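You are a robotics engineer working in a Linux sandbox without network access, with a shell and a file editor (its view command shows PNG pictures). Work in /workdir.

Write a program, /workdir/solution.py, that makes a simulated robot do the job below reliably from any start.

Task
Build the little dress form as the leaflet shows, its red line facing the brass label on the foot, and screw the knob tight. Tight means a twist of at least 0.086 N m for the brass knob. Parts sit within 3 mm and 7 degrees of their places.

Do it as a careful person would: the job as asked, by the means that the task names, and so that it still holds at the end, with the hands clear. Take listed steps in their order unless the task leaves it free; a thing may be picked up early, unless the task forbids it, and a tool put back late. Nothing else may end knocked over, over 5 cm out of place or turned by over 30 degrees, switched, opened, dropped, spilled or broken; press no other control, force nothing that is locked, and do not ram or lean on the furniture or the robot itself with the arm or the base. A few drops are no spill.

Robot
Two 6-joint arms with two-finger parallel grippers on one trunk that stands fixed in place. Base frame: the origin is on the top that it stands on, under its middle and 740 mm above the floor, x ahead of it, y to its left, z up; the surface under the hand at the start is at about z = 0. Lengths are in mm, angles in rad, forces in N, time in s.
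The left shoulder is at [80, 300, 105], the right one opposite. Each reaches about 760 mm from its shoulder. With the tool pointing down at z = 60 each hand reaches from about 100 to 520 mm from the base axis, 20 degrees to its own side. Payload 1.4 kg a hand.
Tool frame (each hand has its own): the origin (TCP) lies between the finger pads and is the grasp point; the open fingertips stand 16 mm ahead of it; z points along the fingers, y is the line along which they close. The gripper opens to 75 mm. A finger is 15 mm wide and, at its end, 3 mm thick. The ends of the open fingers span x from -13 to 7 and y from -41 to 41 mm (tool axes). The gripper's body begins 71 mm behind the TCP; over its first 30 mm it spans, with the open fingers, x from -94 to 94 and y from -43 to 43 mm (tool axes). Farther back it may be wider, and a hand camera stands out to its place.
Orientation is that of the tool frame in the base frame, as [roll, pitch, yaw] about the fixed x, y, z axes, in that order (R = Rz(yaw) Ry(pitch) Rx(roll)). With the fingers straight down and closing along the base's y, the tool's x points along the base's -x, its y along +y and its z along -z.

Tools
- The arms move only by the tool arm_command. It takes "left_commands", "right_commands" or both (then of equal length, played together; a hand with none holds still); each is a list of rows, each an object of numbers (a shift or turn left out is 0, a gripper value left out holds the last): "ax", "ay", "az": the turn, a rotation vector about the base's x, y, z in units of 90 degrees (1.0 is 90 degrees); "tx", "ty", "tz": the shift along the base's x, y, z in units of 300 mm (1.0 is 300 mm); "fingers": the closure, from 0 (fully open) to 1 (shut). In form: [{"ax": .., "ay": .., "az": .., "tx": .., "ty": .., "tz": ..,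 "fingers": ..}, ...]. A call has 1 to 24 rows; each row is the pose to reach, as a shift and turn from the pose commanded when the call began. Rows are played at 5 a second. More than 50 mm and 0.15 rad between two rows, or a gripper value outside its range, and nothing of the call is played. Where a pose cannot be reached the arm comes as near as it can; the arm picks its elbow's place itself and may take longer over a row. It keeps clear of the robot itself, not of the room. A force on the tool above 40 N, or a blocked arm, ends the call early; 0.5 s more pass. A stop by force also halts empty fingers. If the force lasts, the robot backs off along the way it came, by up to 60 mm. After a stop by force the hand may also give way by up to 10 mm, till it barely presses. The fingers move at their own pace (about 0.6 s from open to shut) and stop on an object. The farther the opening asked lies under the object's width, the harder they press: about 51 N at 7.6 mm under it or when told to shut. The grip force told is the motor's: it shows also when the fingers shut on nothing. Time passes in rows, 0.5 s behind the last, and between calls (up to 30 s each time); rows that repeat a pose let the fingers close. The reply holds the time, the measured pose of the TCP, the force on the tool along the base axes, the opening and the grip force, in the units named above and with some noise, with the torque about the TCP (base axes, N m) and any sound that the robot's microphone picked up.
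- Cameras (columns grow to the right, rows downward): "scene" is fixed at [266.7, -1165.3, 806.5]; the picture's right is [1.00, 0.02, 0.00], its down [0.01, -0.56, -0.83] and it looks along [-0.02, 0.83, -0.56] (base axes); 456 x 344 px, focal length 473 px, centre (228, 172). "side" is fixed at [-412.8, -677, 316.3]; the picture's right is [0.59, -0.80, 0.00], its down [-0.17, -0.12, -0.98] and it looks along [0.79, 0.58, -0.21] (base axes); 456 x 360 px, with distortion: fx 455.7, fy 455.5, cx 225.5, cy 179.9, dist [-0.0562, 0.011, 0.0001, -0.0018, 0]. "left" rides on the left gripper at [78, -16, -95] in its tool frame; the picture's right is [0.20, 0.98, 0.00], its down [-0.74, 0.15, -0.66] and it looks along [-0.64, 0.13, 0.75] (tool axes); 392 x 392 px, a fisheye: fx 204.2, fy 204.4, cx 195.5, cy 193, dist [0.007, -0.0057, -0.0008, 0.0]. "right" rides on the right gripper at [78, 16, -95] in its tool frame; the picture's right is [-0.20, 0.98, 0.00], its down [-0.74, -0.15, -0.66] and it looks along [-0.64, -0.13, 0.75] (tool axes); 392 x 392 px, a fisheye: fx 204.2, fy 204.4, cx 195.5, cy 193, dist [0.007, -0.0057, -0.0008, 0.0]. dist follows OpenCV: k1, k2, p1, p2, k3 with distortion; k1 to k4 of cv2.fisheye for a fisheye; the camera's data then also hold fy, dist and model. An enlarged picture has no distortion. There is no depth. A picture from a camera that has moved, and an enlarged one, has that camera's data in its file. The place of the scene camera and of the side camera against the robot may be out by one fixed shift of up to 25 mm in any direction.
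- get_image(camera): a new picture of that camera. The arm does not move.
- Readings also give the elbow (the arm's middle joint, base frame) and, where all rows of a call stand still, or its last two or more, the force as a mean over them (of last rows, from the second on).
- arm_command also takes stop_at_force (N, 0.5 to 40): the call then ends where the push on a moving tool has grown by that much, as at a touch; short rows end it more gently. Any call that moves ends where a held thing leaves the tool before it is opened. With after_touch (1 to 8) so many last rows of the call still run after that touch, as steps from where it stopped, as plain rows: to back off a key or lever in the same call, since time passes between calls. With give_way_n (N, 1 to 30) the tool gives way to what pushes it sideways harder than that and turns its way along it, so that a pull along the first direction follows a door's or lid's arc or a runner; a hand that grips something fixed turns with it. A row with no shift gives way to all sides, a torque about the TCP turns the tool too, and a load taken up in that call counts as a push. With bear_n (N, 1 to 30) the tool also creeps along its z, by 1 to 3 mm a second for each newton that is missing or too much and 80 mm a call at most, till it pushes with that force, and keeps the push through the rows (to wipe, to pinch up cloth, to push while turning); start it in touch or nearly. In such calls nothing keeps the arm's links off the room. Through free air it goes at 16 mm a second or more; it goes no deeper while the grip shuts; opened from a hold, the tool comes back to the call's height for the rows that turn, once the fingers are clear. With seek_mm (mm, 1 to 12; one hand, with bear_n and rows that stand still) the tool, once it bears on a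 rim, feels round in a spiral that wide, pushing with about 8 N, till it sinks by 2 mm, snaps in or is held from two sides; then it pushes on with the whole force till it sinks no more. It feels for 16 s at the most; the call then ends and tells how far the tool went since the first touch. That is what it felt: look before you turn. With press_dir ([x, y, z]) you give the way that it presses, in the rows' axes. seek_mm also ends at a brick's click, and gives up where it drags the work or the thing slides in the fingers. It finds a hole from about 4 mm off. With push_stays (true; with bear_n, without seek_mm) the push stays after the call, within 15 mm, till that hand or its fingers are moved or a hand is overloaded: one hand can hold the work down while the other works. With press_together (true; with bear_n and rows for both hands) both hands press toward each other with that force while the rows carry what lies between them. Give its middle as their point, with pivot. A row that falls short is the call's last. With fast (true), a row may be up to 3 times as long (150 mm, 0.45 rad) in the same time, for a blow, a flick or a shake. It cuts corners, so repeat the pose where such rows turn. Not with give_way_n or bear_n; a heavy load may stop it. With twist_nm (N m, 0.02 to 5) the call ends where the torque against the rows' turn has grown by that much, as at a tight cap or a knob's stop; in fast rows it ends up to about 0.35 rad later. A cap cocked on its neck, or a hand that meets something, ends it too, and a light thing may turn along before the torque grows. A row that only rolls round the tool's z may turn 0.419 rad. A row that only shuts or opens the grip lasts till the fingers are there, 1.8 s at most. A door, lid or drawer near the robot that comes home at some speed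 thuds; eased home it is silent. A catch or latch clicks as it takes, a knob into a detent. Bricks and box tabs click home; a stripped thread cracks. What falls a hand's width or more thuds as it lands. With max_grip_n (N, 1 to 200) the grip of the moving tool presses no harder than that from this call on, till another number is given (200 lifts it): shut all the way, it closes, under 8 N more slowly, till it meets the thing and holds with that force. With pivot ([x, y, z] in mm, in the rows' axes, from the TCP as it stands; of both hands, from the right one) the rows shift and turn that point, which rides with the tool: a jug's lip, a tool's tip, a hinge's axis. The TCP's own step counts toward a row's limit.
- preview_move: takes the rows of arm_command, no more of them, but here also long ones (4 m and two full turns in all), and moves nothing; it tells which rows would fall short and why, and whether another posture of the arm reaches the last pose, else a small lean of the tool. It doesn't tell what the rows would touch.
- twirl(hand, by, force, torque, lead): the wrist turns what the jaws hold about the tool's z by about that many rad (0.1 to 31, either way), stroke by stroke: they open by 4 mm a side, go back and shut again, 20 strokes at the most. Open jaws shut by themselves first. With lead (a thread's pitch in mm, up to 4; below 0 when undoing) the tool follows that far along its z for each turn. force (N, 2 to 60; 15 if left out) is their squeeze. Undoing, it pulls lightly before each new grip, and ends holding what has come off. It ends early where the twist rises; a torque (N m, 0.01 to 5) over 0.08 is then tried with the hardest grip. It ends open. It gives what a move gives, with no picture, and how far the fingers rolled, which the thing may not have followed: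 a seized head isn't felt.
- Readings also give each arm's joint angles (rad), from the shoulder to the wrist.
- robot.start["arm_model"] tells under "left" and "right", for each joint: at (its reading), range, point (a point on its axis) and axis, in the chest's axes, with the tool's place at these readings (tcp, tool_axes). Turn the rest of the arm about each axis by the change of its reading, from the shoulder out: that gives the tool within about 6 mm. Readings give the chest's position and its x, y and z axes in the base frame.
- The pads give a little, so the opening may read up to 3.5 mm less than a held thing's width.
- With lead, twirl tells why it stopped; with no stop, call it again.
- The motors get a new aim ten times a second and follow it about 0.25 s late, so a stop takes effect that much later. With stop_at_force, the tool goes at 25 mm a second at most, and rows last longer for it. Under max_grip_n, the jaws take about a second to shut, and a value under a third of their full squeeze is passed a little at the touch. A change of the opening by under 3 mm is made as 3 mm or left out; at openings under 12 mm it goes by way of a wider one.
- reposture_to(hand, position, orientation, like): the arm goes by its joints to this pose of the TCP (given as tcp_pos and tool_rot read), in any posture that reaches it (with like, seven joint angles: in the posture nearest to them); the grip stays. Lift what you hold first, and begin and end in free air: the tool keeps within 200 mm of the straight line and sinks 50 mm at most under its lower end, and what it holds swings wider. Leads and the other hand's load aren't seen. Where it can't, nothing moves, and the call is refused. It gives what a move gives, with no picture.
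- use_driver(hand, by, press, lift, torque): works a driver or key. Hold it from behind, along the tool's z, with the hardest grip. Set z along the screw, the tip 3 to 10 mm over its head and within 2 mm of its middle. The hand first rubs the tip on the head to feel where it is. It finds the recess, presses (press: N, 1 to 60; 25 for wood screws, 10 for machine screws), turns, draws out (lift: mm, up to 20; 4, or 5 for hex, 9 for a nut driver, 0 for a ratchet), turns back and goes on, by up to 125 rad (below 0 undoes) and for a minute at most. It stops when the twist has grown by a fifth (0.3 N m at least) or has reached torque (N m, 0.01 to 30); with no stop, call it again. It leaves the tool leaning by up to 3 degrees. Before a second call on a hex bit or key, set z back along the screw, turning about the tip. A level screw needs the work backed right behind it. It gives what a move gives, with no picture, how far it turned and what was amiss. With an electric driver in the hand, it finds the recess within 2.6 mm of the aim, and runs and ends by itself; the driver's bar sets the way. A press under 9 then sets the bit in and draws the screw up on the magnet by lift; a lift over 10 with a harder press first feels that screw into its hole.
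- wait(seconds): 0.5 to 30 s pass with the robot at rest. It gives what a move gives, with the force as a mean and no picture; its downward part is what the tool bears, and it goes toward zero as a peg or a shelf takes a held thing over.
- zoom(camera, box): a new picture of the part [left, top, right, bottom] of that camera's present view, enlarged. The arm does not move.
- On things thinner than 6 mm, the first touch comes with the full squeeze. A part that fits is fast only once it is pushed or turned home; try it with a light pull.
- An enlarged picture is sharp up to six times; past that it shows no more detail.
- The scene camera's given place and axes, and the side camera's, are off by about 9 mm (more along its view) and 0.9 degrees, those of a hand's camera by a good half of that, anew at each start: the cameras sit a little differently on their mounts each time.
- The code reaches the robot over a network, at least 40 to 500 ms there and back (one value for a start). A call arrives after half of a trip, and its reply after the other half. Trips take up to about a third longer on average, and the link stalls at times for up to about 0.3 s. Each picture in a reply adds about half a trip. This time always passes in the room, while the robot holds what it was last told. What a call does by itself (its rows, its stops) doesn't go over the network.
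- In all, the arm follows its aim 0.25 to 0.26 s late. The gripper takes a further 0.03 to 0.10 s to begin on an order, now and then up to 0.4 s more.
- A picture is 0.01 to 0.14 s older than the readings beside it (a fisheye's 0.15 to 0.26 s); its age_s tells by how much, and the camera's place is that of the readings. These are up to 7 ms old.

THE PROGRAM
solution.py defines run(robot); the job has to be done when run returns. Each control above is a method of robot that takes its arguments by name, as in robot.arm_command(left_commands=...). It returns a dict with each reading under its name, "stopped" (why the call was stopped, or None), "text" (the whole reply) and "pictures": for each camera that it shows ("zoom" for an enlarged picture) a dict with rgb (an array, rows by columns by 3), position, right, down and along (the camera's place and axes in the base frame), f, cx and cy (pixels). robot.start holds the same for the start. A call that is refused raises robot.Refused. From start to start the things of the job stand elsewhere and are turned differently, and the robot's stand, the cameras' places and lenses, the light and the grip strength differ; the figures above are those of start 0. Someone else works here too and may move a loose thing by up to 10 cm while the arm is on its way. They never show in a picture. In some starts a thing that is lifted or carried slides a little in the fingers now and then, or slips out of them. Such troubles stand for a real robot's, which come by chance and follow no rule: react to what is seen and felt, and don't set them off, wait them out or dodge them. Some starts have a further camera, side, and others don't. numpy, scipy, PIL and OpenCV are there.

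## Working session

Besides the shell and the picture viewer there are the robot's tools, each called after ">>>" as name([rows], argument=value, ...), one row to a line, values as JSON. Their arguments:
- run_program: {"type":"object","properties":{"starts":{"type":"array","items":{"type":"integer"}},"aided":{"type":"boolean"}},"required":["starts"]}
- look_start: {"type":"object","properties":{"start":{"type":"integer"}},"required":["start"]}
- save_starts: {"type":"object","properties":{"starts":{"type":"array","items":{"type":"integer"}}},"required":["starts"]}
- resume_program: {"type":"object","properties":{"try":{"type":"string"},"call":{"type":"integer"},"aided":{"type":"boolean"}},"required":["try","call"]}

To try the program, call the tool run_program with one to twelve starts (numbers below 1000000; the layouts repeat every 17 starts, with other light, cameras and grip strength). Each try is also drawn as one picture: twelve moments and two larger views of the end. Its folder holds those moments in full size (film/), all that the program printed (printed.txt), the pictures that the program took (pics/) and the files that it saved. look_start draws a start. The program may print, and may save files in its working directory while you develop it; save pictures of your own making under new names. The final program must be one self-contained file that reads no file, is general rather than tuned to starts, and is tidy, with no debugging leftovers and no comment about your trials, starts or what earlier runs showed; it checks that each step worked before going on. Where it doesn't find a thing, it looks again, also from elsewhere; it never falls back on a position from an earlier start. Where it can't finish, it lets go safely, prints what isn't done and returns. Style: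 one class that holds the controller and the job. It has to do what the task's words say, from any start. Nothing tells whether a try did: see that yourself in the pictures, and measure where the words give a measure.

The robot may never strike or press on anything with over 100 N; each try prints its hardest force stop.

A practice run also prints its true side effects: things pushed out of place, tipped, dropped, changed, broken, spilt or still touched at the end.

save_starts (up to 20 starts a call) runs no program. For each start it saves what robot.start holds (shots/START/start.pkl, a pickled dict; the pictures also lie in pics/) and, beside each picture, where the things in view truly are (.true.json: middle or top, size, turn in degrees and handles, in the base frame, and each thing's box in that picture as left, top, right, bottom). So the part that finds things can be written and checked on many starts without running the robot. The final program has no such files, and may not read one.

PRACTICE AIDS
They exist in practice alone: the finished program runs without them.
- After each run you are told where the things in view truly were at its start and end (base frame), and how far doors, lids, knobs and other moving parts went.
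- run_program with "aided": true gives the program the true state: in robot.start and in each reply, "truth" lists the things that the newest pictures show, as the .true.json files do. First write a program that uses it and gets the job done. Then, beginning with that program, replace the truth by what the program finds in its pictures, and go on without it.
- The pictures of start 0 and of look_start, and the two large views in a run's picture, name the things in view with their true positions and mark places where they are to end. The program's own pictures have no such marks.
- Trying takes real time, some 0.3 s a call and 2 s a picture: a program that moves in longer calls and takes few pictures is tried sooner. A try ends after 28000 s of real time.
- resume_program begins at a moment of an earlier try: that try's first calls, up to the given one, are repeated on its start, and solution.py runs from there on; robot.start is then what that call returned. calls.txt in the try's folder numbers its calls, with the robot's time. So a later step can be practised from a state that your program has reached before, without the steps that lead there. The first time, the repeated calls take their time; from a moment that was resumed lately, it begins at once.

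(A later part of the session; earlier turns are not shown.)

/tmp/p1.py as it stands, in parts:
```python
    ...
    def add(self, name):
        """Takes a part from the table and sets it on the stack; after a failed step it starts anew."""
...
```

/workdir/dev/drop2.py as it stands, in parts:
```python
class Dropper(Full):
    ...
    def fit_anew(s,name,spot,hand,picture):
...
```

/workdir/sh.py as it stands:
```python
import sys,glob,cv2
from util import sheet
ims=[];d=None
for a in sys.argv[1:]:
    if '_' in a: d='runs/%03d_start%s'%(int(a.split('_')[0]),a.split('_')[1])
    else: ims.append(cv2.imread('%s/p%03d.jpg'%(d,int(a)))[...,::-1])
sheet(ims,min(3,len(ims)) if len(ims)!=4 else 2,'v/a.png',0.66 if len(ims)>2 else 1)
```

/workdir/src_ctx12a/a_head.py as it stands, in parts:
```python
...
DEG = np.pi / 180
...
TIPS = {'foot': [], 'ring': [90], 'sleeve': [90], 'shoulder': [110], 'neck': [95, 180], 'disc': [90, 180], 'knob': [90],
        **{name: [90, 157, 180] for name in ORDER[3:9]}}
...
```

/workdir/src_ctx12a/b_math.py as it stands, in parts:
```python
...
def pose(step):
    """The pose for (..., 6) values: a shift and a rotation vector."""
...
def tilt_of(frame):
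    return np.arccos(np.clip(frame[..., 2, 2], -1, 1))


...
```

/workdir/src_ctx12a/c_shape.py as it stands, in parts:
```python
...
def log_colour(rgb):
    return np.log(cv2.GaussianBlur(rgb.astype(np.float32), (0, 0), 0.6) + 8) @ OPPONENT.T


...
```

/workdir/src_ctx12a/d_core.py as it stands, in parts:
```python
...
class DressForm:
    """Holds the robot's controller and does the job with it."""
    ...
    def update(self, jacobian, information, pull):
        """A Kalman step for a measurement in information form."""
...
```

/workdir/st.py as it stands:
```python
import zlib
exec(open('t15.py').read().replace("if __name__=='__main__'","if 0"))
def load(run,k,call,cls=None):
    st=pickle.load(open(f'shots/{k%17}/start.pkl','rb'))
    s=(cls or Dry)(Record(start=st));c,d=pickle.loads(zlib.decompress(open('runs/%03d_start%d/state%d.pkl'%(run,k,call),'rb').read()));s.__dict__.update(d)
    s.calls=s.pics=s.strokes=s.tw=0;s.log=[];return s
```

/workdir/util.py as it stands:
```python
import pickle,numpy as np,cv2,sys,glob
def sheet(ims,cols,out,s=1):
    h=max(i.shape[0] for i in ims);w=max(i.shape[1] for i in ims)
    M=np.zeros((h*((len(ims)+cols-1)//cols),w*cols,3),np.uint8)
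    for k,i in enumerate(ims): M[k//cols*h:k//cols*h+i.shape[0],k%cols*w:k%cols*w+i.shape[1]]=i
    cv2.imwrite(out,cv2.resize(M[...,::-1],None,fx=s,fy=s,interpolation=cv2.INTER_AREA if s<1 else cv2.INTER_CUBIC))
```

>>> run_program(starts=[87,88,92,96], aided=true)

```text
start 87: the program ran to its end; ended at 4402 s after 2026 calls; force stops 0; side effects: none; picture: runs/062_start87/film.png
truly, at the start (base frame, mm): iron foot middle [324.0, 233.0, 42.0], turned -167.0 degrees; felt ring middle [382.0, 5.0, 9.0], turned 169.0 degrees; turned sleeve middle [426.0, 113.0, 18.0], turned 175.0 degrees; oval plate middle [180.0, -22.0, 11.0], turned -76.0 degrees; seat section middle [360.0, 421.0, 18.0], turned -158.0 degrees; hip section middle [422.0, -152.0, 19.0], turned -18.0 degrees; waist section middle [462.0, 279.0, 18.0], turned -83.0 degrees; midriff section middle [270.0, -158.0, 18.0], turned -13.0 degrees; bust section middle [237.0, 367.0, 20.0], turned -4.0 degrees; shoulder section middle [256.0, -251.0, 36.0], turned -14.0 degrees; neck section middle [211.0, 87.0, 9.0], turned -103.0 degrees; neck disc middle [198.0, 214.0, 5.0], turned 35.0 degrees; brass knob middle [481.0, 144.0, 11.0], turned -117.0 degrees; figure card middle [595.0, -188.0, 120.0], turned -93.0 degrees; leaflet middle [643.0, 451.0, 133.0], turned -92.0 degrees
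truly, at the end (base frame, mm): iron foot middle [324.0, 233.0, 42.0], turned -167.0 degrees; felt ring middle [395.0, -81.0, 9.0], turned 30.0 degrees; turned sleeve middle [424.0, -254.0, 15.0], turned -168.0 degrees; oval plate middle [201.0, -91.0, 11.0], turned 75.0 degrees; seat section middle [360.0, 422.0, 18.0], turned -157.0 degrees; hip section middle [423.0, -147.0, 19.0], turned -18.0 degrees; waist section middle [262.0, 134.0, 18.0], turned 17.0 degrees; midriff section middle [318.0, -211.0, 31.0], turned 124.0 degrees; bust section middle [235.0, 366.0, 20.0], turned -4.0 degrees; shoulder section middle [466.0, 1.0, 36.0], turned 58.0 degrees; neck section middle [452.0, 206.0, 9.0], turned -81.0 degrees; neck disc middle [282.0, -207.0, 14.0], turned -38.0 degrees; brass knob middle [385.0, 16.0, 11.0], turned -180.0 degrees; figure card middle [595.0, -188.0, 120.0], turned -93.0 degrees
not found: midriff, disc

start 88: the program ran to its end; ended at 2173 s after 1105 calls; force stops 0; side effects: none; picture: runs/062_start88/film.png
truly, at the start (base frame, mm): iron foot middle [221.0, 195.0, 42.0], turned -150.0 degrees; felt ring middle [489.0, 79.0, 9.0], turned -88.0 degrees; turned sleeve middle [468.0, 207.0, 18.0], turned 9.0 degrees; oval plate middle [223.0, 24.0, 11.0], turned 8.0 degrees; seat section middle [257.0, 469.0, 18.0], turned 86.0 degrees; hip section middle [421.0, -103.0, 19.0], turned -77.0 degrees; waist section middle [398.0, 93.0, 18.0], turned -102.0 degrees; midriff section middle [161.0, -173.0, 18.0], turned -85.0 degrees; bust section middle [379.0, 211.0, 20.0], turned -117.0 degrees; shoulder section middle [280.0, -279.0, 36.0], turned 5.0 degrees; neck section middle [552.0, 155.0,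 9.0], turned 63.0 degrees; neck disc middle [305.0, 336.0, 5.0], turned -30.0 degrees; brass knob middle [308.0, 18.0, 11.0], turned 32.0 degrees; leaflet middle [665.0, 429.0, 133.0], turned -90.0 degrees; figure card middle [652.0, -71.0, 120.0], turned -96.0 degrees
truly, at the end (base frame, mm): iron foot middle [221.0, 195.0, 42.0], turned -150.0 degrees; felt ring middle [482.0, 311.0, 9.0], turned 95.0 degrees; turned sleeve middle [497.0, -254.0, 15.0], turned 77.0 degrees; oval plate middle [344.0, -52.0, 27.0], turned 176.0 degrees; seat section middle [460.0, 4.0, 18.0], turned 25.0 degrees; hip section middle [374.0, -319.0, 18.0], turned 175.0 degrees; waist section middle [303.0, -330.0, 18.0], turned 136.0 degrees; midriff section middle [209.0, -236.0, 23.0], turned -82.0 degrees; bust section middle [476.0, -100.0, 20.0], turned 1.0 degrees; shoulder section middle [366.0, -17.0, 13.0], turned -68.0 degrees; neck section middle [265.0, 352.0, 13.0], turned -128.0 degrees; neck disc middle [551.0, 322.0, 14.0], turned -178.0 degrees; brass knob middle [491.0, 215.0, 11.0], turned -114.0 degrees; leaflet middle [665.0, 429.0, 133.0], turned -90.0 degrees; figure card middle [652.0, -71.0, 120.0], turned -96.0 degrees

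start 92: the program ran to its end; ended at 2083 s after 1221 calls; force stops 1, the hardest at 40 N; side effects: none; picture: runs/062_start92/film.png
truly, at the start (base frame, mm): iron foot middle [379.0, 25.0, 42.0], turned 87.0 degrees; felt ring middle [518.0, 48.0, 9.0], turned -86.0 degrees; turned sleeve middle [196.0, 271.0, 18.0], turned 68.0 degrees; oval plate middle [227.0, -35.0, 11.0], turned 61.0 degrees; seat section middle [502.0, 158.0, 18.0], turned 81.0 degrees; hip section middle [451.0, -325.0, 19.0], turned 23.0 degrees; waist section middle [236.0, 106.0, 18.0], turned -147.0 degrees; midriff section middle [81.0, -141.0, 18.0], turned -165.0 degrees; bust section middle [336.0, 485.0, 20.0], turned -116.0 degrees; shoulder section middle [357.0, -220.0, 36.0], turned -91.0 degrees; neck section middle [428.0, 244.0, 9.0], turned -142.0 degrees; neck disc middle [364.0, 206.0, 5.0], turned -179.0 degrees; brass knob middle [460.0, -110.0, 11.0], turned -17.0 degrees; leaflet middle [654.0, 346.0, 133.0], turned -91.0 degrees; figure card middle [640.0, -158.0, 120.0], turned -88.0 degrees
truly, at the end (base frame, mm): iron foot middle [379.0, 25.0, 42.0], turned 87.0 degrees; felt ring middle [258.0, -273.0, 9.0], turned 37.0 degrees; turned sleeve middle [194.0, 202.0, 15.0], turned 59.0 degrees; oval plate middle [224.0, 68.0, 11.0], turned 79.0 degrees; seat section middle [506.0, 150.0, 29.0], turned 155.0 degrees; hip section middle [206.0, 324.0, 18.0], turned -94.0 degrees; waist section middle [281.0, -11.0, 22.0], turned -62.0 degrees; midriff section middle [366.0, 317.0, 18.0], turned -175.0 degrees; bust section middle [427.0, -118.0, 20.0], turned -25.0 degrees; shoulder section middle [252.0, -335.0, 13.0],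 turned -139.0 degrees; neck section middle [335.0, 251.0, 9.0], turned 128.0 degrees; brass knob middle [340.0, 169.0, 11.0], turned -34.0 degrees; figure card middle [640.0, -158.0, 120.0], turned -88.0 degrees; leaflet middle [654.0, 346.0, 133.0], turned -91.0 degrees

start 96: the program ran to its end; ended at 2269 s after 1258 calls; force stops 0; side effects: none; picture: runs/062_start96/film.png
truly, at the start (base frame, mm): iron foot middle [325.0, -13.0, 42.0], turned -88.0 degrees; felt ring middle [316.0, -376.0, 9.0], turned 156.0 degrees; turned sleeve middle [148.0, 212.0, 18.0], turned 122.0 degrees; oval plate middle [409.0, -238.0, 11.0], turned 86.0 degrees; seat section middle [267.0, 452.0, 18.0], turned 150.0 degrees; hip section middle [307.0, -169.0, 19.0], turned -179.0 degrees; waist section middle [186.0, 117.0, 18.0], turned 145.0 degrees; midriff section middle [519.0, -9.0, 18.0], turned -143.0 degrees; bust section middle [424.0, 309.0, 20.0], turned -79.0 degrees; shoulder section middle [182.0, -77.0, 36.0], turned 91.0 degrees; neck section middle [339.0, 255.0, 9.0], turned 159.0 degrees; neck disc middle [382.0, 82.0, 5.0], turned -5.0 degrees; brass knob middle [430.0, 150.0, 11.0], turned -17.0 degrees; figure card middle [550.0, -241.0, 120.0], turned -90.0 degrees; leaflet middle [579.0, 297.0, 133.0], turned -88.0 degrees
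truly, at the end (base frame, mm): iron foot middle [325.0, -13.0, 42.0], turned -88.0 degrees; felt ring middle [436.0, -285.0, 25.0], turned -3.0 degrees; turned sleeve middle [447.0, -199.0, 15.0], turned 177.0 degrees; oval plate middle [309.0, -184.0, 11.0], turned 165.0 degrees; seat section middle [366.0, 96.0, 18.0], turned -176.0 degrees; hip section middle [244.0, -229.0, 18.0], turned -69.0 degrees; waist section middle [371.0, -322.0, 22.0], turned 6.0 degrees; midriff section middle [312.0, 196.0, 18.0], turned 171.0 degrees; bust section middle [325.0, 258.0, 20.0], turned -2.0 degrees; shoulder section middle [263.0, 93.0, 17.0], turned 108.0 degrees; neck section middle [372.0, 369.0, 13.0], turned -168.0 degrees; neck disc middle [445.0, 215.0, 5.0], turned 69.0 degrees; brass knob middle [258.0, -66.0, 14.0], turned -57.0 degrees; figure card middle [551.0, -242.0, 120.0], turned -90.0 degrees; leaflet middle [579.0, 297.0, 133.0], turned -88.0 degrees
```

```bash
cd /workdir; cat > t40.py <<'E'
import glob
exec(open('st.py').read())
np.set_printoptions(precision=2,suppress=True,linewidth=200)
def case(f):
    d,name,spot,hand,pic,tr=pickle.loads(zlib.decompress(open(f,'rb').read()))
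    k=int(f.split('start')[1].split('/')[0]);st=pickle.load(open(f'shots/{k%17}/start.pkl','rb'))
    s=DressForm(Record(start=st));s.__dict__.update(d);s.reading=dict(st);s.upset.add(name)
    blown=((pic.rgb.max(-1)-232.)/18).clip(0,1);pic.colour=np.dstack([log_colour(pic.rgb)-s.arms[hand].table,blown]).astype(np.float32)
    return s,name,spot,hand,pic,tr
if __name__=='__main__':
  out=[]
  for f in sorted(glob.glob('runs/062_*/case*.pkl'))[int(sys.argv[1])::2]:
    s,name,spot,hand,pic,tr=case(f);tips=TIPS[name];q={}
    for tip in [0]+tips:
        rp=resting_poses;globals()['resting_poses']=lambda n,so,t:rp(n,so,tip);TIPS[name]=[]
        t=s.fit_anew(name,spot,hand,pic);globals()['resting_poses']=rp;TIPS[name]=tips
        q[tip]=(t.quality,tilt_of(t.seed@pose(t.fit.change))/DEG if t.fit else -1,t.slack.any())
    out.append((f,name,tr,q))
  pickle.dump(out,open('c%s.pkl'%sys.argv[1],'wb'))
E
ls runs/062_*/case* | wc -l; export OMP_NUM_THREADS=1; python t40.py 0 & python t40.py 1; wait; cat > t41.py <<'E'
import pickle
R=sorted(pickle.load(open('c0.pkl','rb'))+pickle.load(open('c1.pkl','rb')),key=lambda r:(r[1],r[2]['tilt']))
for f,n,tr,q in R:
    if n in('ring','sleeve','knob','shoulder','foot'): continue
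    if max(v[0] for v in q.values())<.75: continue
    print(n[:4],f[14:16]+'/'+f[-7:-4],tr['tilt'],' '.join('%d%s'%(v[0]*100,'L'*int(v[2])) for v in q.values()),end=' | ')
E
python t41.py
```

```text
499
bust 87/023 0 94 47L 49L 28L | bust 87/101 0 93 31L 32 31L | bust 87/103 0 95 50L 42L 29L | bust 88/075 0 93 44L 53 43L | bust 88/077 0 84 61L 53L 33L | bust 92/028 0 94 49L 56L 33L | bust 92/090 0 87 27 42 39L | bust 92/092 0 94 44L 41L 33L | bust 96/022 0 90 34L 39 35L | bust 96/024 0 89 37L 40 36L | bust 96/080 0 86 37L 40 28 | bust 87/022 0 89 38L 40L 31L | bust 87/024 0 92 48L 52 43L | bust 87/102 0 95 43L 42L 34L | bust 88/074 0 78 47L 45 40 | bust 88/076 0 91 41L 45 37L | bust 92/029 0 90 32L 44 42L | bust 92/091 0 90 40L 50L 40L | bust 96/023 0 80 51L 56 40L | bust 96/077 0 94 47L 29 25 | bust 96/079 0 87 39L 47 35L | bust 88/025 70 43L 83L 33L 29L | bust 88/024 70 26 90L 36L 23L | bust 88/026 70 34L 82L 46L 33L | disc 87/007 0 98 78L 96 | disc 87/009 0 99 82L 98 | disc 87/031 0 100 85L 100 | disc 87/033 0 100 62L 100 | disc 87/055 0 96 83L 100 | disc 92/036 0 99 83L 100 | disc 92/038 0 100 86L 100 | disc 92/058 0 99 84L 99 | disc 92/098 0 100 87L 100 | disc 92/100 0 100 85L 100 | disc 96/008 0 95L 77 95 | disc 87/008 0 98 78L 100 | disc 87/032 0 100 79L 100 | disc 87/054 0 98 86L 100 | disc 87/056 0 100 87L 100 | disc 92/037 0 100 87L 100 | disc 92/057 0 100 83L 100 | disc 92/059 0 100 88L 100 | disc 92/099 0 100 89L 100 | disc 96/007 0 100 57L 99 | disc 96/009 0 99 87L 100 | disc 96/032 41 36L 80L 33 | disc 96/034 41 0 96L 84L | disc 96/033 41 38L 82L 80L | disc 87/113 90 60L 97 59L | disc 87/121 90 23L 87 22L | disc 87/147 90 23 92 27L | disc 87/161 90 64L 96 75L | disc 87/169 90 17 92 17 | disc 87/181 90 19 90 26L | disc 88/035 90 28 100 29 | disc 88/055 90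 54L 100 35L | disc 88/085 90 86L 100 83L | disc 87/110 90 77L 94 74L | disc 87/112 90 73L 97 77L | disc 87/144 90 65 82 67L | disc 87/152 90 14 97 19 | disc 87/156 90 62 76 61 | disc 87/158 90 71L 94 74L | disc 87/174 90 25 90 22 | disc 88/034 90 40L 91L 42 | disc 88/036 90 81L 100 77L | disc 88/056 90 51 100 80L | disc 88/084 90 44L 100 41L | disc 88/007 180 100 83L 99 | disc 88/009 180 100 83L 99 | disc 92/008 180 100 81L 100 | disc 96/052 180 99 87L 99 | disc 96/054 180 99 84L 99 | disc 96/088 180 100 85L 100 | disc 88/008 180 99 84L 98 | disc 92/007 180 100 88L 100 | disc 92/009 180 100 82L 100 | disc 96/053 180 100 83L 100 | disc 96/087 180 98 80L 99 | disc 96/089 180 100 85L 100 | hip 87/019 0 96 21L 36L 52L | hip 87/021 0 93 44L 57L 50L | hip 87/099 0 93 40L 58L 59L | hip 88/021 0 95 30 48 7 | hip 92/026 0 94 36L 44 46L | hip 96/020 0 91 30L 46L 54L | hip 87/020 0 94 36L 58L 59L | hip 87/098 0 93 37L 51L 57L | hip 87/100 0 93 31L 44L 50L | hip 88/020 0 93 30L 46L 51L | hip 88/022 0 91 45L 68L 65L | hip 92/025 0 88 37L 59L 61L | hip 92/027 0 92 40L 53 48L | hip 96/019 0 95 35L 70 58L | hip 96/021 0 96 28 51L 52L | hip 88/071 158 61L 26L 86 82L | hip 88/073 158 59L 31 87 87L | hip 92/074 158 60L 29L 83 76L | hip 92/082 158 46L 26L 78L 77L | hip 92/088 158 59L 26L 91 91L | hip 96/068 158 42L 25L 84 84L | hip 96/070 158 45L 51L 72L 76L | hip 96/072 158 30L 43L 85 65L | hip 96/074 158 41L 45L 74 78L | hip 96/076 158 64L 32 85 81L | hip 88/070 158 54L 35L 81L 84L | hip 92/075 158 47L 41L 85L 77L | hip 92/081 158 43L 41L 78 76L | hip 92/089 158 30L 45 85L 83L | hip 96/069 158 51L 43L 72 75L | hip 96/075 158 38L 65L 72L 76L | midr 87/017 0 92 60L 53 50L | midr 92/022 0 90 36L 40L 45L | midr 92/024 0 96 37L 38 35L | midr 92/072 0 83 34L 41 40L | midr 96/016 0 87 43L 72 63L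 | midr 96/018 0 91 30L 37 33L | midr 96/062 0 90 40L 40L 27L | midr 87/016 0 93 39L 44L 32L | midr 87/018 0 92 41L 40L 32L | midr 92/023 0 94 36L 40 35L | midr 92/071 0 92 36L 47 46L | midr 92/073 0 82 36L 39 34L | midr 96/017 0 89 36L 62L 47L | midr 96/061 0 85 35L 37 28L | midr 96/063 0 92 47L 38L 35L | midr 88/065 80 19 88L 25L 21 | midr 88/064 80 13L 91L 13 17 | midr 88/066 80 43 90L 50L 53L | midr 87/111 82 44L 82L 49L 38 | midr 87/123 82 30L 76L 21L 26L | midr 87/135 82 29L 76L 22 14 | midr 87/143 82 42 81L 22 22 | midr 87/153 82 47L 78L 50 48L | midr 87/122 82 27L 81L 39L 21 | midr 87/124 82 19 93L 27 16L | midr 87/164 82 24L 78L 18L 34 | midr 87/065 83 46L 77L 60L 50L | midr 87/081 83 35L 80L 27L 29 | midr 87/087 83 46L 90L 33L 33L | midr 87/097 83 31L 80L 19 22 | midr 87/082 83 40L 82L 38L 31L | midr 88/019 155 61L 51L 90 87L | midr 88/023 155 55L 47L 93 87L | midr 88/018 155 54L 42 77L 81L | midr 88/030 155 56L 38L 73L 83L | neck 87/005 0 97 76 67L | neck 88/005 0 98 85L 69L | neck 92/004 0 96 78 70L | neck 92/006 0 96 80L 78L | neck 92/034 0 96 93 87L | neck 92/096 0 97 76L 62L | neck 87/004 0 98 78L 60 | neck 87/006 0 98 81L 66L | neck 88/004 0 98 82L 71L | neck 88/006 0 98 90L 86L | neck 92/005 0 98 77L 66L | neck 92/033 0 98 70L 68L | neck 92/035 0 97 73L 66L | neck 92/095 0 99 78L 67L | neck 92/097 0 97 78L 71L | neck 87/029 94 44L 97 41L | neck 88/031 94 64L 100 64L | neck 88/033 94 46L 99 35L | neck 88/053 94 55L 98 78L | neck 88/083 94 29 100 43L | neck 92/054 94 46L 99 52L | neck 92/056 94 49L 100 55L | neck 96/004 94 60L 99 68L | neck 96/006 94 51L 94 42L | neck 96/028 94 75L 97 82L | neck 96/030 94 35L 95 55L | neck 96/050 94 58L 94 48L | neck 96/084 94 58L 94 58 | neck 96/086 94 43L 100 41L | neck 87/028 94 35 94 34L | neck 87/030 94 45L 98 49L | neck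 88/032 94 70L 100 68 | neck 88/052 94 23L 100 34 | neck 88/054 94 23 99 21L | neck 88/082 94 52L 94 53L | neck 92/055 94 55L 100 66L | neck 96/005 94 60L 99 82L | neck 96/031 94 57L 94 52L | neck 96/049 94 21 100 36L | neck 96/051 94 20 100 16L | neck 96/085 94 60L 94 43L | neck 87/051 180 65L 62 100 | neck 87/053 180 67L 67 99 | neck 87/107 180 66L 61L 98 | neck 87/109 180 68L 68 100 | neck 87/189 180 95 88 100 | neck 87/052 180 71L 69 98 | neck 87/108 180 71L 60L 100 | plat 87/001 0 100 89L 96L 96L | plat 87/003 0 94 90L 92L 92L | plat 87/035 0 94 72L 95L 95L | plat 87/049 0 96 88L 96L 96L | plat 87/115 0 96 65L 94L 93L | plat 88/001 0 98 88L 95L 96L | plat 88/003 0 99 83L 95L 95L | plat 88/081 0 95 49L 96L 96L | plat 92/002 0 98 95L 96L 100 | plat 92/010 0 97 96L 100 100 | plat 92/040 0 99 96L 96L 96L | plat 92/052 0 96 94L 94L 100 | plat 92/102 0 100 89L 75L 96L | plat 96/002 0 94 76L 98 98 | plat 96/036 0 99 85L 95L 94L | plat 96/046 0 98 89L 96 98 | plat 96/048 0 99 68L 96L 96L | plat 96/090 0 98 54L 63 94L | plat 96/092 0 99 89L 95L 95L | plat 87/002 0 99 89L 96L 96L | plat 87/034 0 100 87L 96L 96L | plat 87/036 0 99 88L 96L 96L | plat 87/048 0 94 91L 96L 96L | plat 87/050 0 98 95L 96L 96L | plat 87/114 0 94 89L 86L 96L | plat 87/116 0 100 82L 96L 96L | plat 88/002 0 95 88L 93L 95L | plat 92/001 0 99 83L 81L 96L | plat 92/003 0 98 88L 96L 99 | plat 92/039 0 99 47L 95L 97 | plat 92/041 0 94 94L 95 98 | plat 92/051 0 98 87L 94L 99 | plat 92/053 0 96 90L 96L 96L | plat 92/101 0 97 96L 96L 96L | plat 92/103 0 96 86L 97 92 | plat 96/001 0 99 89L 95L 94L | plat 96/003 0 98 92L 96L 96L | plat 96/035 0 100 96L 99 96L | plat 96/037 0 97 96L 97 96L | plat 96/047 0 97 93L 100 96L | plat 96/067 0 92 81L 92L 92L | plat 96/073 0 68L 88L 87L 71L | plat 96/091 0 98 88L 93L 93L |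 plat 88/049 41 52L 62L 95 83L | plat 88/051 41 53L 87L 97 94L | plat 88/050 41 56 96L 100 96L | plat 88/086 90 52L 98 88L 81L | plat 88/088 90 26 100 34 36L | plat 88/037 158 76L 77L 100 96L | plat 88/039 158 70L 88L 100 98 | plat 88/038 158 73L 74L 97 91L | seat 87/011 0 93 49L 45L 44L | seat 87/057 0 93 42L 39L 36L | seat 87/059 0 95 49L 37L 38L | seat 88/057 0 95 39L 35L 37L | seat 88/059 0 95 28 44 41L | seat 92/012 0 94 41L 53L 44L | seat 96/010 0 95 39L 41 40L | seat 96/012 0 89 48L 46L 38L | seat 96/056 0 88 39L 44 42L | seat 87/010 0 89 30L 38 38L | seat 87/012 0 95 46L 39L 37L | seat 87/058 0 92 33L 41L 43L | seat 88/058 0 90 41L 36L 37 | seat 92/011 0 90 46L 45 43L | seat 96/011 0 91 34L 41 38L | seat 96/055 0 93 57L 47 41 | seat 96/057 0 95 46L 41L 42L | seat 88/011 79 30L 83L 33 43L | seat 92/060 79 23L 75L 28L 28L | seat 92/062 79 39L 78L 23 24L | seat 92/064 79 36L 85L 26L 23L | seat 92/066 79 69L 81L 40L 41L | seat 88/010 79 6L 80L 23L 22L | seat 88/012 79 30L 87L 39L 28L | seat 92/065 79 34L 76L 39L 21L | seat 92/067 79 38L 81L 27L 28L | wais 87/013 0 93 50L 60 59L | wais 87/015 0 99 36L 48 47L | wais 87/061 0 100 52L 65 58L | wais 88/013 0 99 55L 65L 62L | wais 88/015 0 100 14 8 11 | wais 88/061 0 99 37L 17L 12L | wais 88/063 0 98 17 18 10 | wais 96/014 0 96 62L 59 60L | wais 87/014 0 98 42 55 51L | wais 87/060 0 99 45L 59 57L | wais 87/062 0 99 41L 59L 53L | wais 88/016 0 97 30 49L 48L | wais 88/060 0 99 32L 42L 50L | wais 88/062 0 95 25 57 46L | wais 96/013 0 97 40 61L 60L | wais 96/015 0 96 39L 78 79L | wais 92/068 102 25L 81L 81L 40L | wais 92/070 102 28L 83L 59L 43L | wais 96/058 102 34L 91L 39L 29L | wais 96/060 102 27 84L 58L 32L | wais 92/069 102 32L 86L 69L 65L | wais 96/059 102 35L 90L 55L 32L | wais 92/014 152 8 64L 79L 79L | wais 92/016 152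 25L 75L 70L 63L | wais 92/018 152 26L 42 79L 83L | wais 92/020 152 27L 40L 76L 80L | wais 92/015 152 22L 47L 72L 75L | wais 92/017 152 19 73L 79L 68L | wais 92/019 152 61L 51L 84L 85L | wais 92/021 152 18 37 82L 85L | 
```

```bash
cd /workdir; grep -h "TRUE" runs/048_*/log.txt runs/052_*/log.txt runs/059_*/log.txt runs/061_*/log.txt | grep held | sed -E 's/ +/ /g; s/\.[0-9]+//g' | awk '{printf "%s; ", $0}' | sed 's/TRUE //g; s/held //g; s/, .tilt.,/ t/g' | cut -c1-3500; echo; for k in 72 73 74 76 77 78 80 81 83 85 86; do echo "$k: $(grep -o '[a-z_]* FAILED\|STOPPED\|OUT OF\|LEANT\|SOUND\|lose [a-z]*' runs/061_start$k/log.txt | sort | uniq -c | awk '{printf "%s%s%s ",$1,$2,($3=="FAILED"?"":$3)}')"; grep "inspect" runs/061_start$k/log.txt | tail -1 | cut -c8-170; done
```

```text
 605 midriff [376 25 202] ([221, -104, 18], 162 t 0);  1409 knob [243 75 55] ([246, 2, 14], 71 t 0);  1458 knob [376 26 321] ([251, -32, 11], -52 t 90);  868 bust [331 301 36] ([322, 300, 20], -92 t 0);  908 bust [325 302 40] ([328, 304, 20], -91 t 0);  229 plate [ 28 -114 31] ([31, -122, 11], 101 t 0);  953 shoulder [330 -30 35] ([336, -31, 36], 60 t 0);  819 shoulder [ 330 -118 39] ([292, -104, 36], 27 t 0);  578 waist [273 113 173] ([412, 3, 18], -89 t 0);  858 bust [357 241 41] ([361, 247, 20], -88 t 0);  265 plate [ 352 -125 108] ([251, 82, 11], -121 t 0);  1124 knob [391 -63 49] ([366, -64, 11], 157 t 90);  1212 knob [266 35 318. ] ([427, 129, 11], -158 t 90);  1232 disc [329 208 41] ([200, 457, 5], 91 t 0);  1050 disc [184 151 304] ([322, 28, 5], -80 t 0);  1074 shoulder [272 56 39] ([254, 175, 36], -177 t 0);  1336 disc [408 0 305] ([309, 488, 5], -99 t 180);  622 seat [157 168 121] ([255, 594, 18], -45 t 0);  823 hip [162 166 148 ] ([466, -152, 19], -74 t 0);  1039 knob [ 336 -103 53 ]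 ([321, 200, 11], -134 t 90);  987 bust [410 10 223] ([343, 290, 20], 91 t 0);  921 bust [156 116 237] ([363, -93, 20], 127 t 0);  576 midriff [241 62 39] ([372, -34, 18], -91 t 0);  784 bust [241 58 39] ([283, 279, 20], 177 t 0);  1338 knob [ 239 -102 50] ([296, -137, 11], -118 t 90);  116 ring [183 156 107] ([247, 127, 21], -162 t 32);  1206 shoulder [184 157 260] ([187, -147, 36], -77 t 0);  1043 disc [ 321 -103 317] ([338, 49, 5], 158 t 0);  1148 knob [395 93 45] ([394, 106, 11], -179 t 90);  401 seat [138 129 119] ([242, 581, 18], -34 t 0);  1134 bust [143 127 231 ] ([330, 103, 20], 175 t 0);  1490 disc [139 131 319] ([267, 144, 5], -91 t 180);  307 plate [269 -28 39] ([277, -32, 12], -59 t 0);  1179 plate [346 -38 146] ([253, -212, 11], -46 t 0); 

72: 1STOPPED 
 inspect twists [-2.1 -2.4 -4.2 -2.1 -2.2 -1.6 -0.7] [-0.29 -0.19] max 0.5 knob 195 true [0.65 0.73] max 1.0 yaws [-1, -2, -5, -2, -3, -2, -1]
73: 
 inspect twists [-0.2  0.8 -1.4 -0.2 -1.6 -1.2 -0.9] [ 0.35 -1.27] max 1.5 knob 222 true [ 0.08 -0.83] max 0.8 yaws [0, 1, -1, 0, -2, -1, -1]
74: 1SOUND 4STOPPED 1confirm 1losering 1loseshoulder 1losesleeve 1lower 3move 1pick 1route 2still_held 7take_view 
 inspect twists [-0.1 -0.1 -2.4 -2.4 -2.5 -2.  -0.7] [ 0.85 -0.86] max 1.4 knob 8 true [-0.26 -0.22] max 0.7 yaws [0, 0, -2, -2, -2, -2, -1]
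76: 2STOPPED 1lower 
 inspect twists [ 0.2  0.4 -1.5 -1.7 -0.5  0.4  1.1] [-1.64 -0.65] max 1.8 knob 129 true [-0.45 -0.19] max 1.4 yaws [-1, -1, -3, -3, -2, -1, 0]
77: 1SOUND 4STOPPED 1losedisc 1loseknob 1lower 4move 1pick 3route 2still_held 
 inspect twists [-0.4 -1.8 -3.4 -1.2  0.9  0.6  0.2] [-0.64 -0.2 ] max 0.7 knob 88 true [-1.08  1.09] max 1.5 yaws [0, -2, -4, -2, 0, 0, 0]
78: 10OUTOF 2SOUND 4STOPPED 1losebust 1losedisc 1loseseat 14move 1route 3still_held 7take_view 
 inspect twists [ 0.8  1.6 -0.4 -1.  -1.5 -1.3 -1. ] [0.23 0.06] max 0.7 knob 21 true [ 1.11 -0.6 ] max 1.3 yaws [1, 2, 0, 0, -1, -1, 0]
80: 3STOPPED 
 inspect twists [ 2.9  3.7  1.9  0.1  0.6  0.1 -1.5] [-0.29 -0.47] max 0.8 knob 43 true [ 0.96 -0.05] max 1.0 yaws [3, 3, 1, -1, -1, -1, -2]
81: 1STOPPED 
 inspect twists [ 0.1 -0.9 -2.8 -1.7 -0.8  0.3  0.6] [ 0.32 -0.23] max 1.4 knob 251 true [ 0.97 -0.  ] max 1.5 yaws [0, -1, -3, -1, 0, 1, 1]
83: 1STOPPED 1lower 
 inspect twists [-0.3 -0.1 -1.8  0.3  0.5  0.6  0.8] [ 0.52 -0.6 ] max 1.1 knob 229 true [ 1.1  -1.96] max 2.3 yaws [0, 0, -2, 0, 0, 1, 1]
85: 1confirm 1loseplate 1pick 
 inspect twists [ 0.4  0.3 -1.5 -0.6 -0.3  1.7  2.6] [-1.56  0.53] max 1.6 knob 159 true [-0.74  1.26] max 1.5 yaws [0, 0, -2, -2, -1, 1, 2]
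86: 
 inspect twists [-1.5 -0.6 -2.8 -2.6 -2.4 -2.5 -1.9] [-0.79  0.86] max 1.2 knob 237 true [-1.22  0.45] max 1.3 yaws [-1, 0, -2, -1, -1, -1, -1]
```

```bash
cd /workdir; awk '/TRUE disc/{n++} n>=1' runs/061_start78/log.txt | cut -c1-140 | head -24; grep -B8 "TRUE disc" runs/061_start78/log.txt | cut -c1-140; grep -l "TRUE disc.*tilt., 1[78]" runs/*/log.txt
```

```text
  1490  TRUE disc held [139.23 131.05 319.88] ([267.0, 144.0, 5.0], -91.0, 'tilt', 180)
  1490  lose disc #918
  1493  still_held FAILED disc
       p266 l
       p267 l <disc 273,147 q1.00 t0>
  1498 plan disc #923 [273.76 147.34   0.  ] left tilt 45 w 31 score 0.58 stack False
  1498 pick disc #923
        p268 l disc 1.00 knob 0.90
        p269 l disc 1.00
        p270 l disc 0.94
  1516  gap 30.0 27.5
       p271 l disc 0.99
  1517 put_on disc #936
        p272 l
        p273 l disc 0.98
  1531  arrive right [-10.18   0.51   1.23]
        p274 l disc 0.99 shou 1.00 disc 0.96 stud 1.00
        p275 r disc 1.00 shou 1.00 disc 1.00 stud 1.00
  1531  watch True [ 0.99 -1.66 46.75 -0.1  -0.36 -0.96] F [-0.1, -0.8, 0.0] 
  1543  press (2, 2)  5.4 [ 0.34  1.11 24.7   0.1   0.15  0.08] F [0.9, 0.2, 1.1]
  1551  press (2, 2)  4.8 [-0.08 -0.79 24.56  0.03 -0.17 -0.17] F [0.4, 0.1, 1.0]
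        p276 l disc 0.98 shou 0.98 disc 0.97 stud 0.96
        p277 r disc 0.97 shou 0.99 disc 0.97 stud 1.00
  1551  watch True [-0.46 -0.26 24.41 -0.22 -0.05 -1.12] F [0.4, 0.1, 1.0] 
        p263 l disc 0.94
  1478  gap 29.4 28.1
       p264 l disc 0.99
  1479 put_on disc #911
  1485  STOPPED stopped in row 7 (left hand): the held thing left the tool; the commanded pose is now the measured one
  1485  SOUND heard: thud
  1486  move FAILED left
        p265 l
  1490  TRUE disc held [139.23 131.05 319.88] ([267.0, 144.0, 5.0], -91.0, 'tilt', 180)
runs/052_start59/log.txt
runs/061_start78/log.txt
runs/062_start88/log.txt
runs/062_start92/log.txt
runs/062_start96/log.txt
```

```bash
cd /workdir; python sh.py 61_78 263 264 270 271 275 277; ls runs/061_start78/p27[0-9].jpg runs/061_start78/film
```

```text
runs/061_start78/p270.jpg
runs/061_start78/p271.jpg
runs/061_start78/p272.jpg
runs/061_start78/p273.jpg
runs/061_start78/p274.jpg
runs/061_start78/p275.jpg
runs/061_start78/p276.jpg
runs/061_start78/p277.jpg
runs/061_start78/p278.jpg
runs/061_start78/p279.jpg

runs/061_start78/film:
00_0s.png
01_54s.png
02_143s.png
03_235s.png
04_364s.png
05_692s.png
06_853s.png
07_1134s.png
08_1399s.png
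09_1659s.png
10_2264s.png
11_2412s.png
```

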